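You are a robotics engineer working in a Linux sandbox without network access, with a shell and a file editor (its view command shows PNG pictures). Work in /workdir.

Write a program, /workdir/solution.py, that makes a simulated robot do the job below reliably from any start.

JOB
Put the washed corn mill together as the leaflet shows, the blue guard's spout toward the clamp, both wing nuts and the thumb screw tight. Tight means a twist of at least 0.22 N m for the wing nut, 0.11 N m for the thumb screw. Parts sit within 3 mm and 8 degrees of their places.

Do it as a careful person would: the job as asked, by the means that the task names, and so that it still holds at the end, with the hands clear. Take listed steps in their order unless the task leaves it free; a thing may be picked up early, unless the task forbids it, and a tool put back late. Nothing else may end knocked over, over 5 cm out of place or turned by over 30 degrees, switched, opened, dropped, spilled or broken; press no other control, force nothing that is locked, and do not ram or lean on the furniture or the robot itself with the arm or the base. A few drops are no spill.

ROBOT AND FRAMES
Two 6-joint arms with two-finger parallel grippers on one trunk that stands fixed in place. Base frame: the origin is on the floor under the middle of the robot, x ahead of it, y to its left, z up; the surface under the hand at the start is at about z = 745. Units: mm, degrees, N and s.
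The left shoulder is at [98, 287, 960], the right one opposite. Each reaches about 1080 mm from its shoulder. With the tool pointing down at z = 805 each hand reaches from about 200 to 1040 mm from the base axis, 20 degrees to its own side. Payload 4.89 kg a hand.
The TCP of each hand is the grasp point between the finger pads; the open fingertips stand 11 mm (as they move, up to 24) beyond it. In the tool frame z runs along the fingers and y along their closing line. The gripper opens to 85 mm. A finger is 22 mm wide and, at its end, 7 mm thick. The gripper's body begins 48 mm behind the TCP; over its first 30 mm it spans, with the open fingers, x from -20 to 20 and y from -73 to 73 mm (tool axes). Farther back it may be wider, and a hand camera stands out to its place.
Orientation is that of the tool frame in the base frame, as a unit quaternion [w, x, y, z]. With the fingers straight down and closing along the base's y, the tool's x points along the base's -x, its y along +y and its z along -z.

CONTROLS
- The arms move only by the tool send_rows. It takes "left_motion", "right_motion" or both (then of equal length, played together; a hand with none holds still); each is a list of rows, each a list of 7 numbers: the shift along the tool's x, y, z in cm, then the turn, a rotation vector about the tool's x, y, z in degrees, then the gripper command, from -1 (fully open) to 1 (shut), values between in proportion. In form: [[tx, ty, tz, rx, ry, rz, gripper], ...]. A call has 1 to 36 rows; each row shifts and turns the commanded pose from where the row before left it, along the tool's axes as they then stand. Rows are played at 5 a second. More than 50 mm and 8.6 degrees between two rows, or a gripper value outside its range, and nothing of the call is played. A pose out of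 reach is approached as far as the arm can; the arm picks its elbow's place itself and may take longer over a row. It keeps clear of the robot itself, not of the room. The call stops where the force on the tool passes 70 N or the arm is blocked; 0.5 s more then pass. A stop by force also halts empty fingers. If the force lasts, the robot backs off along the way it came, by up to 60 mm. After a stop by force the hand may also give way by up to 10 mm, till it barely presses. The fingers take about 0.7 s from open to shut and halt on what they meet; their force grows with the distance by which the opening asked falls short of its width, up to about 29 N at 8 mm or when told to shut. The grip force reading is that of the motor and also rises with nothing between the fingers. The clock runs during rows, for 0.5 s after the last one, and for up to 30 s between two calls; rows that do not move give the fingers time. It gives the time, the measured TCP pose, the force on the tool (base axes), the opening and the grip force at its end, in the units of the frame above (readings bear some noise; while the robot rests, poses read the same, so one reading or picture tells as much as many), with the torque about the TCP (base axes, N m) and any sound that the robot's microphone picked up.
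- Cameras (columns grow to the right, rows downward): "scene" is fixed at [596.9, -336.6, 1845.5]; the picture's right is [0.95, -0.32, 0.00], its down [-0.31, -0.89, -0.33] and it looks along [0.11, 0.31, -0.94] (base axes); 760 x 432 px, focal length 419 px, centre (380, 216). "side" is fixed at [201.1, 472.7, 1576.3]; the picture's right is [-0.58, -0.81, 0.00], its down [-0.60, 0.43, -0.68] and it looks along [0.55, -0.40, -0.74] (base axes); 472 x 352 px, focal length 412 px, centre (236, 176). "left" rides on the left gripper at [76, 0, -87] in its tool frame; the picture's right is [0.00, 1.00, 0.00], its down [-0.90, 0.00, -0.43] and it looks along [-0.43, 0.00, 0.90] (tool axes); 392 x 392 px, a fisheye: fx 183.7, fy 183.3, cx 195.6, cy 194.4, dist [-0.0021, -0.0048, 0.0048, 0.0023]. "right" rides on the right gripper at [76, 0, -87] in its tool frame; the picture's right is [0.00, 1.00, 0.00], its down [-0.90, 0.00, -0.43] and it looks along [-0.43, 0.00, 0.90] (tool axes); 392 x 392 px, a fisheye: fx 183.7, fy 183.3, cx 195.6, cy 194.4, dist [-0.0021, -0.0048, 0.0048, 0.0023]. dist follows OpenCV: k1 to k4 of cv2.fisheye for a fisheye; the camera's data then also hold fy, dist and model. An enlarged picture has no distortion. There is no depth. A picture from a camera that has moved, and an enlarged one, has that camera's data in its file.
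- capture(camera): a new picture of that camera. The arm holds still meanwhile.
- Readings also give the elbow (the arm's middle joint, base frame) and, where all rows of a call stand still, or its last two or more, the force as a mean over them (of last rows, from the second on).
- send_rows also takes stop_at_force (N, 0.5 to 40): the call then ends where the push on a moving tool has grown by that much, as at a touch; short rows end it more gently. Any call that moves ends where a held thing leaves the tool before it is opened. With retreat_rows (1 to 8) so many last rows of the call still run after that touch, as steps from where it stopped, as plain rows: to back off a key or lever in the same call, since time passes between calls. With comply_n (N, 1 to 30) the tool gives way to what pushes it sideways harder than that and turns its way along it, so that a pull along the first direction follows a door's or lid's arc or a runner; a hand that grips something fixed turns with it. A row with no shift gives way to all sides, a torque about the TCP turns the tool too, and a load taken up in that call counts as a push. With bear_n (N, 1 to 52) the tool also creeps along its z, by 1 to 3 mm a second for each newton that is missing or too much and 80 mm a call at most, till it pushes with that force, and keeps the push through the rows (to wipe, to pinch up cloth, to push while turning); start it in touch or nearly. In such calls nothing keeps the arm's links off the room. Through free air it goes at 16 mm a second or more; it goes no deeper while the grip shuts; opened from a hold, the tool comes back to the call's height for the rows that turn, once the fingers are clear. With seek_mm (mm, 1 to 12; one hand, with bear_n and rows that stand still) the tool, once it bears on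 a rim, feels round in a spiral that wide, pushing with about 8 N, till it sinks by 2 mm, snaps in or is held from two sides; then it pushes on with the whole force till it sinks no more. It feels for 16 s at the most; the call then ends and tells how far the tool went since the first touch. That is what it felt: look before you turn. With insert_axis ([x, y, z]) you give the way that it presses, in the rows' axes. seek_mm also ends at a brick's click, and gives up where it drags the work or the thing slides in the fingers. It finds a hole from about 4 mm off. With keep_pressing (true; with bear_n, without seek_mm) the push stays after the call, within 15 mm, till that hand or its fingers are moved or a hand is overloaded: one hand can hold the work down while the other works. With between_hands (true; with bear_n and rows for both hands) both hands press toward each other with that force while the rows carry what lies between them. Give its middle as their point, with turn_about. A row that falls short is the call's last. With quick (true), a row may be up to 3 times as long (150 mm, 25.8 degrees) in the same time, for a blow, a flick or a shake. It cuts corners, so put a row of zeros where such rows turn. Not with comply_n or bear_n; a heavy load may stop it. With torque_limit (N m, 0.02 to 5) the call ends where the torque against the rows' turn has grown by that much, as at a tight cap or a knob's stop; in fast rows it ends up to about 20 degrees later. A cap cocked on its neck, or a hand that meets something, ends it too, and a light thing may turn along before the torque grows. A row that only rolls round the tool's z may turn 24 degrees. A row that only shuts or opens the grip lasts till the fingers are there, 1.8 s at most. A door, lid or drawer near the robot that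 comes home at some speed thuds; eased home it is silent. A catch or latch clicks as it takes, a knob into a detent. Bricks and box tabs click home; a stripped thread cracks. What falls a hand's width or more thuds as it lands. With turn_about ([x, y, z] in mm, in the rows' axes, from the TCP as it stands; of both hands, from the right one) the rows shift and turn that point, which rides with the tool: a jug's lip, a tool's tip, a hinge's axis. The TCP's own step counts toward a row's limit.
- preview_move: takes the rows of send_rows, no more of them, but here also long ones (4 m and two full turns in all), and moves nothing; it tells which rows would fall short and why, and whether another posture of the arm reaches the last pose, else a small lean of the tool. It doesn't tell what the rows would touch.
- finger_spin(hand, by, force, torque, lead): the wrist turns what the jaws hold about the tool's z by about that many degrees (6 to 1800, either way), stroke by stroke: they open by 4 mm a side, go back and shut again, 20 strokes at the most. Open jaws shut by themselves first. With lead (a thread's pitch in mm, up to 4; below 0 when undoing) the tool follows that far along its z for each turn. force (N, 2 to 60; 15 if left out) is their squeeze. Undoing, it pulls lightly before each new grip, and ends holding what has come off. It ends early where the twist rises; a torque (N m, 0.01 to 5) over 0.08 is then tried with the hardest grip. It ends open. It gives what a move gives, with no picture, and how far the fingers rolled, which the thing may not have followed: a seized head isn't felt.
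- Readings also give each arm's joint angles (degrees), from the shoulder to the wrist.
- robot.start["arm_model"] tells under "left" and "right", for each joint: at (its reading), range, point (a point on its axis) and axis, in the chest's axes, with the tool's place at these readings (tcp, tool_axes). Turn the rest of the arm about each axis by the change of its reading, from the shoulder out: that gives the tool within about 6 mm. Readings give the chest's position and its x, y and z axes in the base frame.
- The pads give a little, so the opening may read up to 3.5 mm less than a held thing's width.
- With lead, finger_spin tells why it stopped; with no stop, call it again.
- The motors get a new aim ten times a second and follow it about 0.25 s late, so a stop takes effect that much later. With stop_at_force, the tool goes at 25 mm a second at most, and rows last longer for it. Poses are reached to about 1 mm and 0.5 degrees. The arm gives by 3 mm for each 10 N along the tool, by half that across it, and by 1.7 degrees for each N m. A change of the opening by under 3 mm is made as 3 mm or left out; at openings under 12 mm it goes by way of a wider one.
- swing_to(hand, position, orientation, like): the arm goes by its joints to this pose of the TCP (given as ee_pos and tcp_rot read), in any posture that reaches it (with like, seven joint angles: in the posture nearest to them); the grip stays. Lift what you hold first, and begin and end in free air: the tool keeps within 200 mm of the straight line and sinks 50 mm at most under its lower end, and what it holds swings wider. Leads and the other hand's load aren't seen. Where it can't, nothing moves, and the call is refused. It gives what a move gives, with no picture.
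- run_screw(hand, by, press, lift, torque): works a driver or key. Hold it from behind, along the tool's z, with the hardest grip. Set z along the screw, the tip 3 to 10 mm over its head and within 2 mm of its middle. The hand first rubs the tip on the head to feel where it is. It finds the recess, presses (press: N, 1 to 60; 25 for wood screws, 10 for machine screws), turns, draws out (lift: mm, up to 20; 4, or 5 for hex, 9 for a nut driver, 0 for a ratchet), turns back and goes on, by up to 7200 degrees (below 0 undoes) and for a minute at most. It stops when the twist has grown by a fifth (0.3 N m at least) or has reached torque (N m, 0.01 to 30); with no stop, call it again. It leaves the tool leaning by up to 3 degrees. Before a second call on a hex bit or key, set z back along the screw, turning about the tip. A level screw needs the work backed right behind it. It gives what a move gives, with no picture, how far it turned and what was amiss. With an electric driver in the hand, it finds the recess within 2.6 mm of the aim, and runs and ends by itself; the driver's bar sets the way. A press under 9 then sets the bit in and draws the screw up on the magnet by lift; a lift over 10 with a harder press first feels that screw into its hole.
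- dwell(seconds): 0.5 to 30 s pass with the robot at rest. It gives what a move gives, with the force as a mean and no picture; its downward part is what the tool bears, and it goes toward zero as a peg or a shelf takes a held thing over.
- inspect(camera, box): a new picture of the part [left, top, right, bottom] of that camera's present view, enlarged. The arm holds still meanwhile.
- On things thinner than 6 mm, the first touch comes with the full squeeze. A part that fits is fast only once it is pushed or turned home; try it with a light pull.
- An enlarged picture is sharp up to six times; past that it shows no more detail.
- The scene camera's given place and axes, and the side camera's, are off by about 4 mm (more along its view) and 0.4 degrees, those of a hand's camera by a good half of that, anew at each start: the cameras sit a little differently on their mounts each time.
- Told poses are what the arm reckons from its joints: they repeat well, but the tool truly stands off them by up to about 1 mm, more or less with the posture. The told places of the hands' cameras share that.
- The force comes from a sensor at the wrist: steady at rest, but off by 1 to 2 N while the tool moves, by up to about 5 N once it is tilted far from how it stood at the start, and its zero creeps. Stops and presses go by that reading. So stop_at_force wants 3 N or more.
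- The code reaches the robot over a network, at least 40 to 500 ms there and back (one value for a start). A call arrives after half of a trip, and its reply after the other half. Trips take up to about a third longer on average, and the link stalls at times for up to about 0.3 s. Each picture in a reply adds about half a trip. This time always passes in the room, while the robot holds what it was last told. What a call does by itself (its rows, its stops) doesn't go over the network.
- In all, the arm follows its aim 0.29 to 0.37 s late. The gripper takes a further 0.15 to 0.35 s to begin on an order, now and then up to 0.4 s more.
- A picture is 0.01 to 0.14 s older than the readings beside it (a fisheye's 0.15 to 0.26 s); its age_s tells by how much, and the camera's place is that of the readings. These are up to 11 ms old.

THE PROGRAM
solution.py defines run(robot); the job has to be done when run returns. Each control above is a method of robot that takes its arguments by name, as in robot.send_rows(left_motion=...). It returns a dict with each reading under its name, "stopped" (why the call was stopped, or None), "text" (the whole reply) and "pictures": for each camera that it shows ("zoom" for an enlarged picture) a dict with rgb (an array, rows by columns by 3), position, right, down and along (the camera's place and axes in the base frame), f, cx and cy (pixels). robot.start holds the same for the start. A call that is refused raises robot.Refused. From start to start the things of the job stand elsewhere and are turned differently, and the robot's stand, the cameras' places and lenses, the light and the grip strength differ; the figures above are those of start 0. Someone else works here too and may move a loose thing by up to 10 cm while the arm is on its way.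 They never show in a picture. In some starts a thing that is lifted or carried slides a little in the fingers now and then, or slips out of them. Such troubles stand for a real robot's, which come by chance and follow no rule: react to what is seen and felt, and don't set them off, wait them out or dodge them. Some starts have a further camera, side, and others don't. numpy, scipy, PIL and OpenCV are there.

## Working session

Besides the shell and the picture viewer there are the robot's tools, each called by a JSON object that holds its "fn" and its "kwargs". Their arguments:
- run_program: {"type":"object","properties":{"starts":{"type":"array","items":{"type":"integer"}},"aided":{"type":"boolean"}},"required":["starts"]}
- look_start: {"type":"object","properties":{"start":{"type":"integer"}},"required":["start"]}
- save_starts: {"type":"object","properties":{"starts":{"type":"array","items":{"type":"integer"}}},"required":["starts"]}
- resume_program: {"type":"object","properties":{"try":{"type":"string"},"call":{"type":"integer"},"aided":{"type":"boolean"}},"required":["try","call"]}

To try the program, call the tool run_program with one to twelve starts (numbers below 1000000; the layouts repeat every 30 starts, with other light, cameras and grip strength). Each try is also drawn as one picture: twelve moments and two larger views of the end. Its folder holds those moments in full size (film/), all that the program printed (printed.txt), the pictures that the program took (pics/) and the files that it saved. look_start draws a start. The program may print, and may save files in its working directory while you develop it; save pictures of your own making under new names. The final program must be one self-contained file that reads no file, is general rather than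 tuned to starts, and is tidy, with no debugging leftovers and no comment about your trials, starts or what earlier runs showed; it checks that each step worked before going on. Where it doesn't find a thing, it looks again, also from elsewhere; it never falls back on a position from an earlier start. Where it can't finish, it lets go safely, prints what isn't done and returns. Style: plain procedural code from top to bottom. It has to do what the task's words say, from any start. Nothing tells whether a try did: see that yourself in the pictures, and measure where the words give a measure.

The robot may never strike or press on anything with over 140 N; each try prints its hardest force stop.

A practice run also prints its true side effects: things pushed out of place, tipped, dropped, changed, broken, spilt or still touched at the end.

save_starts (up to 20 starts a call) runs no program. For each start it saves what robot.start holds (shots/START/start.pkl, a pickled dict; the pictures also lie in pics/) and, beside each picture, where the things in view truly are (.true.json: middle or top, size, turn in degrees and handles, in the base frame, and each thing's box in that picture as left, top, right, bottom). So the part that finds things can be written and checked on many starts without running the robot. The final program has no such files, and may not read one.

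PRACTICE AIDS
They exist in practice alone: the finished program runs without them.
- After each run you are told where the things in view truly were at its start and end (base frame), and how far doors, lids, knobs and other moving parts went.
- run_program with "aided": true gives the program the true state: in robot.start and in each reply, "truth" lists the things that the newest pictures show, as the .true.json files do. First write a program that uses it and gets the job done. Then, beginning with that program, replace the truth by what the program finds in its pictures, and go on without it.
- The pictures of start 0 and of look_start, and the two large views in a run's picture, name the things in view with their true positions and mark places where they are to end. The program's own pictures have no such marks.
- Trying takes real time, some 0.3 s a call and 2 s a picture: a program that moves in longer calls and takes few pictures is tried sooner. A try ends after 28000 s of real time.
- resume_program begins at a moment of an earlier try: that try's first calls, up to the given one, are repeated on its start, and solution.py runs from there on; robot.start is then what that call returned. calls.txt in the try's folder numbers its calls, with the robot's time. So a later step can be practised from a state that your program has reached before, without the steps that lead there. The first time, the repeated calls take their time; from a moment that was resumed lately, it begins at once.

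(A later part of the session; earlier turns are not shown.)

View /workdir/tmp/a.png

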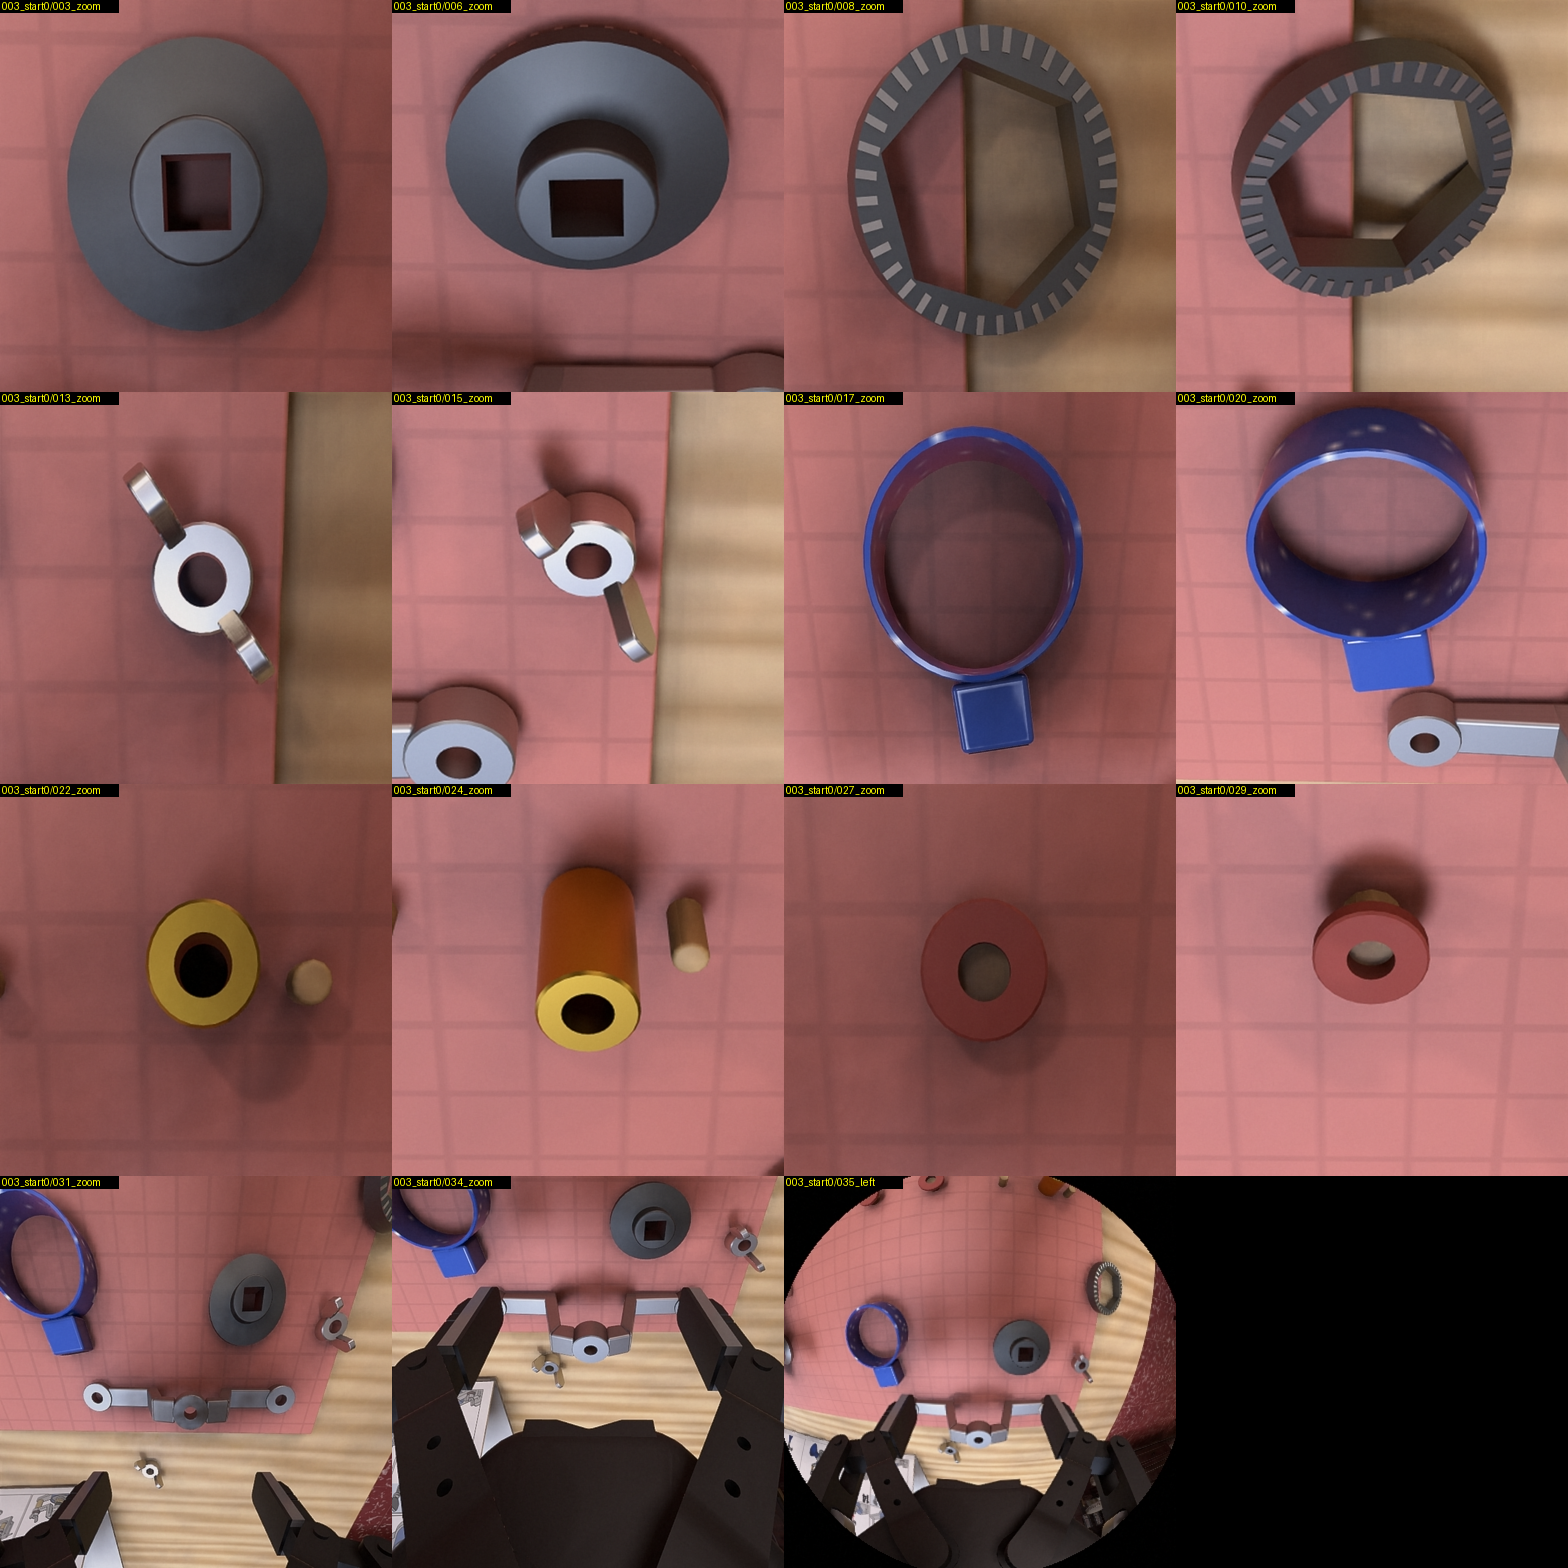

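```bash
cd /workdir; cat > tools/x_lib.py <<'EOF'
import numpy as np, time, pickle
from scipy.spatial.transform import Rotation as Rot
S={}
R0=np.diag([-1.,1,-1])
def pose(h):
    r=S['r'];T=np.eye(4); q=r[h+'_tcp_rot']; T[:3,:3]=Rot.from_quat([q[1],q[2],q[3],q[0]]).as_matrix(); T[:3,3]=r[h+'_ee_pos']; return T
def ik(h,T):
    s=1 if h=='left' else -1; B=np.array([60,420*s,960.])
    W=T[:3,3]-242*T[:3,2]-B; rho=np.hypot(*W[:2]); phi=np.arctan2(W[1],W[0])+s*np.arcsin(134/rho)
    p,b,ro=Rot.from_matrix(Rot.from_euler('z',-phi).as_matrix()@T[:3,:3]@R0).as_euler('YXZ')
    r=np.sqrt(rho**2-134**2)-100*np.cos(p); z=W[2]+100*np.sin(p)
    c=(r*r+z*z-425**2-392**2)/(2*425*392)
    if abs(c)>0.995: return None
    q4=np.arccos(c); q2=np.arctan2(r,z)-np.arctan2(392*np.sin(q4),425+392*c)
    return np.array([phi,q2,q4,p,b,ro])
def fk(h,q):
    s=1 if h=='left' else -1; B=np.array([60,420*s,960.]); phi,q2,q4,p,b,ro=q
    Z=Rot.from_euler('z',phi).as_matrix()
    W=B+Z@[425*np.sin(q2)+392*np.sin(q2+q4)+100*np.cos(p),-s*134,425*np.cos(q2)+392*np.cos(q2+q4)-100*np.sin(p)]
    T=np.eye(4);T[:3,:3]=Z@Rot.from_euler('YXZ',[p,b,ro]).as_matrix()@R0; T[:3,3]=W+242*T[:3,2]; return T
def send(h,Ts,g,**k):
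    A=pose(h);rows=[]
    for B in Ts:
        rows.append([float(x) for x in list(A[:3,:3].T@(B[:3,3]-A[:3,3])/10)+list(np.degrees(Rot.from_matrix(A[:3,:3].T@B[:3,:3]).as_rotvec()))+[g]]);A=B
    for i in range(0,len(rows),36):
        S['r']=r=S['robot'].send_rows(**{h+'_motion':rows[i:i+36]},**k)
        if r['stopped']: break
    T=pose(h); e=np.linalg.norm(T[:3,3]-B[:3,3])
    if e>3 or r['stopped'] or S.get('v'): print(r['time'],h,'at',np.round(T[:3,3],1),'err',np.round(T[:3,3]-B[:3,3],1),np.round(np.degrees(Rot.from_matrix(T[:3,:3]@B[:3,:3].T).as_rotvec()),2),r['stopped'],'F',r[h+'_ft_force'],r[h+'_wrist_torque'],'open',r[h+'_opening'],r[h+'_gripper_force'])
    return r
def line(h,B,g=-1,step=45,n=1,**k):
    A=pose(h); rv=Rot.from_matrix(A[:3,:3].T@B[:3,:3]).as_rotvec()
    n=int(max(n,np.ceil(np.linalg.norm(B[:3,3]-A[:3,3])/step),np.ceil(np.degrees(np.linalg.norm(rv))/8)));Ts=[]
    for i in range(1,n+1):
        T=np.eye(4);T[:3,:3]=A[:3,:3]@Rot.from_rotvec(rv*i/n).as_matrix();T[:3,3]=A[:3,3]+(B[:3,3]-A[:3,3])*i/n;Ts.append(T)
    return send(h,Ts,g,**k)
def joint(h,B,g=-1):
    a,b=ik(h,pose(h)),ik(h,B)
    for n in range(1,200):
        Ts=[fk(h,a+(b-a)*i/n) for i in range(n+1)]
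        if all(np.linalg.norm(P[:3,3]-Q[:3,3])<45 and Rot.from_matrix(P[:3,:3].T@Q[:3,:3]).magnitude()<.14 for P,Q in zip(Ts,Ts[1:])):break
    return send(h,Ts[1:],g)
def raised(h,T,z=1000):
    s=1 if h=='left' else -1
    T=T.copy();T[2,3]=max(z,T[2,3]); d=np.array([60,420*s])-T[:2,3]; d/=np.linalg.norm(d)
    while ik(h,T) is None: T[:2,3]+=d*5
    return T
def over(h,B,g=-1,z=1000):
    line(h,raised(h,pose(h),z),g); joint(h,raised(h,B,z),g); return line(h,B,g)
def down(p,yaw=0,tilt=0):
    T=np.eye(4);T[:3,:3]=Rot.from_euler('ZY',[yaw,-tilt],degrees=True).as_matrix()@R0;T[:3,3]=p;return T
def view(P,dist,az,slant,off=0):
    "camera looks at P heading az, slant from vertical; P sits off degrees above the picture's middle"
    d=Rot.from_euler('ZY',[az,-slant],degrees=True).apply([0,0,-1])
    T=down([0,0,0],az,slant-25.5+off); T[:3,3]=np.array(P)-dist*d-T[:3,:3]@[76,0,-87]; return T
def zoom(h,P,size,tag=None):
    T=pose(h); c=T[:3,3]+T[:3,:3]@[76,0,-87]
    A=np.array([[0,1,0],[-.9026,0,-.4305],[-.4305,0,.9026]])@T[:3,:3].T
    v=A@(np.array(P)-c); d=np.linalg.norm(v); th=np.arccos(v[2]/d); u=v[:2]/np.linalg.norm(v[:2])*th*183.5+[195.6,194.4]
    w=max(np.arctan(size/2/d)*183.5,30)
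    r=S['robot'].inspect(camera=h,box=[int(u[0]-w),int(u[1]-w),int(u[0]+w),int(u[1]+w)])
    z=r['pictures']['zoom']; z['tag']=tag; z['hand']=h; z['tool']=T; z['opening']=S['r'][h+'_opening']; S.setdefault('pics',[]).append(z); return r
def begin(robot):
    S['robot']=robot;S['r']=robot.start
    S['truth']={}
    for t in robot.start.get('truth',[]): S['truth'].setdefault(t['name'],[]).append(t)
def end():
    pickle.dump(S.get('pics',[]),open('pics.pkl','wb'))
def around(h,P,size,tag,azs,slant=50,dist=170,z=None):
    first=True
    for az,sl in [(azs[0],8)]+[(a,slant) for a in azs]:
        T=view(P,dist,az,sl,10)
        q=ik(h,T)
        if q is None or abs(q[5])>2.9: print('skip',tag,az,sl); continue
        if first: over(h,T)
        else: over(h,T,z=z or P[2]+110)
        first=False; zoom(h,P,size,tag)
EOF
cat tools/x_lib.py > solution.py; cat >> solution.py <<'EOF'
def run(robot):
    begin(robot)
    for h in('left','right'): print(np.degrees(ik(h,pose(h))),robot.start[h+'_joint angles'])
    over('left',down([500,500,1000]))
    h='right'
    around(h,[775,-170,760],40,'cup',[0,-60])
    around(h,[879,-374,761],40,'spring',[0,70])
    around(h,[841,-461,757],40,'tring',[0])
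    around(h,[730,-279,796],130,'hopper',[0,-80,80],dist=220)
    around(h,[935,-372,760],70,'screw',[0,-70,70])
    around(h,[950,-260,770],140,'blocks',[0,-60])
    around(h,[1050,-290,759],150,'auger',[0,-50,50],slant=40,dist=220)
    around(h,[820,-15,830],250,'body',[0,60,120,-40],dist=330,slant=55,z=1020)
    around(h,[855,-25,850],90,'boss',[0,60],dist=190,slant=45,z=1000)
    over(h,down([500,-500,1000]))
    h='left'
    around(h,[820,-15,830],250,'body',[-60,-90,-120],dist=330,slant=60,z=1020)
    around(h,[930,270,779],200,'yoke',[0,-60,60],dist=240,slant=55)
    around(h,[876,375,764],50,'nut',[-54,36],dist=170,slant=60)
    around(h,[854,175,765],100,'guard',[-80,90],dist=190,slant=55)
    over(h,view([1170,60,870],260,0,60,10))
    for y in (160,60,-40):
      for x,z in ((1200,930),(1140,830)):
        zoom(h,[x,y,z],130,'leaflet')
    end()
EOF
```

```text
(no output)
```

{"fn": "run_program", "kwargs": {"starts": [0]}}

```text
start 0: the program ran to its end; ended at 207 s after 155 calls; force stops 0; side effects: none; picture: runs/004_start0/film.png
truly, at the start (base frame, mm): mill body middle [804.0, -9.0, 826.0], turned -15.0 degrees; auger middle [1050.0, -290.0, 759.0], turned 179.0 degrees; ring burr middle [795.0, 394.0, 757.0], turned 165.0 degrees; hub burr middle [862.0, 310.0, 763.0], turned 92.0 degrees; meal guard middle [854.0, 175.0, 765.0], turned -171.0 degrees; thrust ring middle [841.0, -461.0, 757.0], turned -143.0 degrees; mill spring middle [879.0, -374.0, 761.0], turned 174.0 degrees; thrust cup middle [775.0, -170.0, 760.0], turned -173.0 degrees; mill yoke middle [930.0, 270.0, 779.0], turned 0.0 degrees; spacer sleeve middle [638.0, 327.0, 753.0], turned 91.0 degrees; fibre washer middle [705.0, 230.0, 766.0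], turned -90.0 degrees; spacer sleeve middle [703.0, 331.0, 769.0], turned -115.0 degrees; fibre washer middle [705.0, 170.0, 766.0], turned -90.0 degrees; mill hopper middle [730.0, -279.0, 796.0], turned 90.0 degrees; wing nut middle [876.0, 375.0, 764.0], turned -144.0 degrees; wing nut middle [1010.0, 231.0, 755.0], turned 42.0 degrees
truly, at the end (base frame, mm): mill body middle [787.0, 35.0, 826.0], turned -15.0 degrees; auger middle [1050.0, -290.0, 759.0], turned 179.0 degrees; ring burr middle [795.0, 394.0, 757.0], turned 165.0 degrees; hub burr middle [862.0, 310.0, 763.0], turned 92.0 degrees; meal guard middle [854.0, 175.0, 765.0], turned -171.0 degrees; thrust ring middle [841.0, -461.0, 757.0], turned -142.0 degrees; mill spring middle [879.0, -374.0, 761.0], turned 174.0 degrees; thrust cup middle [775.0, -170.0, 760.0], turned -173.0 degrees; mill yoke middle [930.0, 270.0, 779.0], turned 0.0 degrees; spacer sleeve middle [638.0, 327.0, 753.0], turned 91.0 degrees; fibre washer middle [705.0, 230.0, 766.0], turned -90.0 degrees; spacer sleeve middle [703.0, 331.0, 769.0], turned -115.0 degrees; fibre washer middle [705.0, 170.0, 766.0], turned -90.0 degrees; mill hopper middle [730.0, -279.0, 797.0], turned -97.0 degrees; wing nut middle [876.0, 375.0, 764.0], turned -144.0 degrees; wing nut middle [1010.0, 231.0, 755.0], turned 42.0 degrees
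[ 1.57926283e+01  1.24577182e+01  9.02455785e+01  1.10203233e-01
  3.14072081e-02 -1.60217809e+01] [-15.8, 12.5, 0.0, 90.3, 102.7, 90.1, -16.0]
[ 7.72689255 14.73954772 79.88630135  0.          0.         -7.72689255] [7.7, 14.7, 0.0, 79.9, 94.6, 90.0, 7.7]
7.5 right at [ 820.3 -172.8  854.5] err [ 5.  -2.8 22.3] [ 5.42 -2.22  0.33] None F [-3.5, -14.4, 40.9] [3.15, -0.63, 0.12] open 85.6 0.5
8.6 right at [ 819.5 -169.7  858.7] err [ -0.8   3.1 -11.3] [-1.75  1.16 -0.44] None F [2.2, -6.9, 21.4] [1.86, -0.16, -0.09] open 85.6 0.7
10.6 right at [ 754.1 -167.8  859.8] err [ -2.6   2.2 -10.2] [-3.3   1.    0.18] None F [1.6, -1.3, 0.3] [0.13, 0.23, 0.09] open 85.2 0.1
skip screw 0 8
skip blocks 0 8
skip auger 0 8
skip auger -50 40
skip body 0 8
skip body 120 55
skip boss 0 8
skip body -60 8
skip body -120 60
skip yoke 0 8
199.8 left at [855.2 133.5 865.4] err [ 1.2  0.2 10.2] [-0.76 -0.28  0.07] None F [-2.4, 4.7, 18.9] [-0.94, -0.12, -0.12] open 85.2 0.0
201.5 left at [826.5 141.8 990.4] err [-0.5 -1.9 -9.6] [ 0.95  0.44 -0.02] None F [-0.7, 0.0, 0.2] [-0.01, -0.09, -0.07] open 85.2 0.0
206.1 left at [1043.6   66.3  998.4] err [-16.4   6.3   7.2] [ 0.04 -0.17 -0.11] None F [1.2, 0.8, -0.9] [-0.07, 0.06, -0.04] open 85.2 0.0
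```

```bash
cd /workdir; ls runs/004_start0; cat > tools/pk.py <<'EOF'
import pickle,sys
from PIL import Image,ImageDraw
import numpy as np
def sheet(ims,out,cols=4,labels=None,scale=1):
    ims=[Image.fromarray(np.ascontiguousarray(i)) for i in ims]
    if scale!=1: ims=[i.resize((int(i.width*scale),int(i.height*scale)),Image.LANCZOS) for i in ims]
    w=max(i.width for i in ims);h=max(i.height for i in ims)
    M=Image.new('RGB',(w*min(cols,len(ims)),h*((len(ims)+cols-1)//cols)))
    for k,im in enumerate(ims):
        if labels:
            d=ImageDraw.Draw(im);t=str(labels[k]);d.rectangle([0,0,6*len(t)+4,12],fill=(0,0,0));d.text((2,0),t,fill=(255,255,0))
        M.paste(im,((k%cols)*w,(k//cols)*h))
    M.save(out)
if __name__=='__main__':
    P=pickle.load(open(sys.argv[1],'rb'));a,b=int(sys.argv[3]),int(sys.argv[4]);I=range(a,min(b,len(P)))
    print(len(P));sheet([P[i]['rgb'] for i in I],sys.argv[2],4,[f"{i} {P[i].get('tag')}" for i in I])
EOF
python3 tools/pk.py runs/004_start0/pics.pkl tmp/a.png 0 16; python3 tools/pk.py runs/004_start0/pics.pkl tmp/b.png 16 32; python3 tools/pk.py runs/004_start0/pics.pkl tmp/c.png 32 48
```

```text
calls.txt
film
film.png
pics
pics.pkl
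printed.txt
solution.py
41
41
41
```

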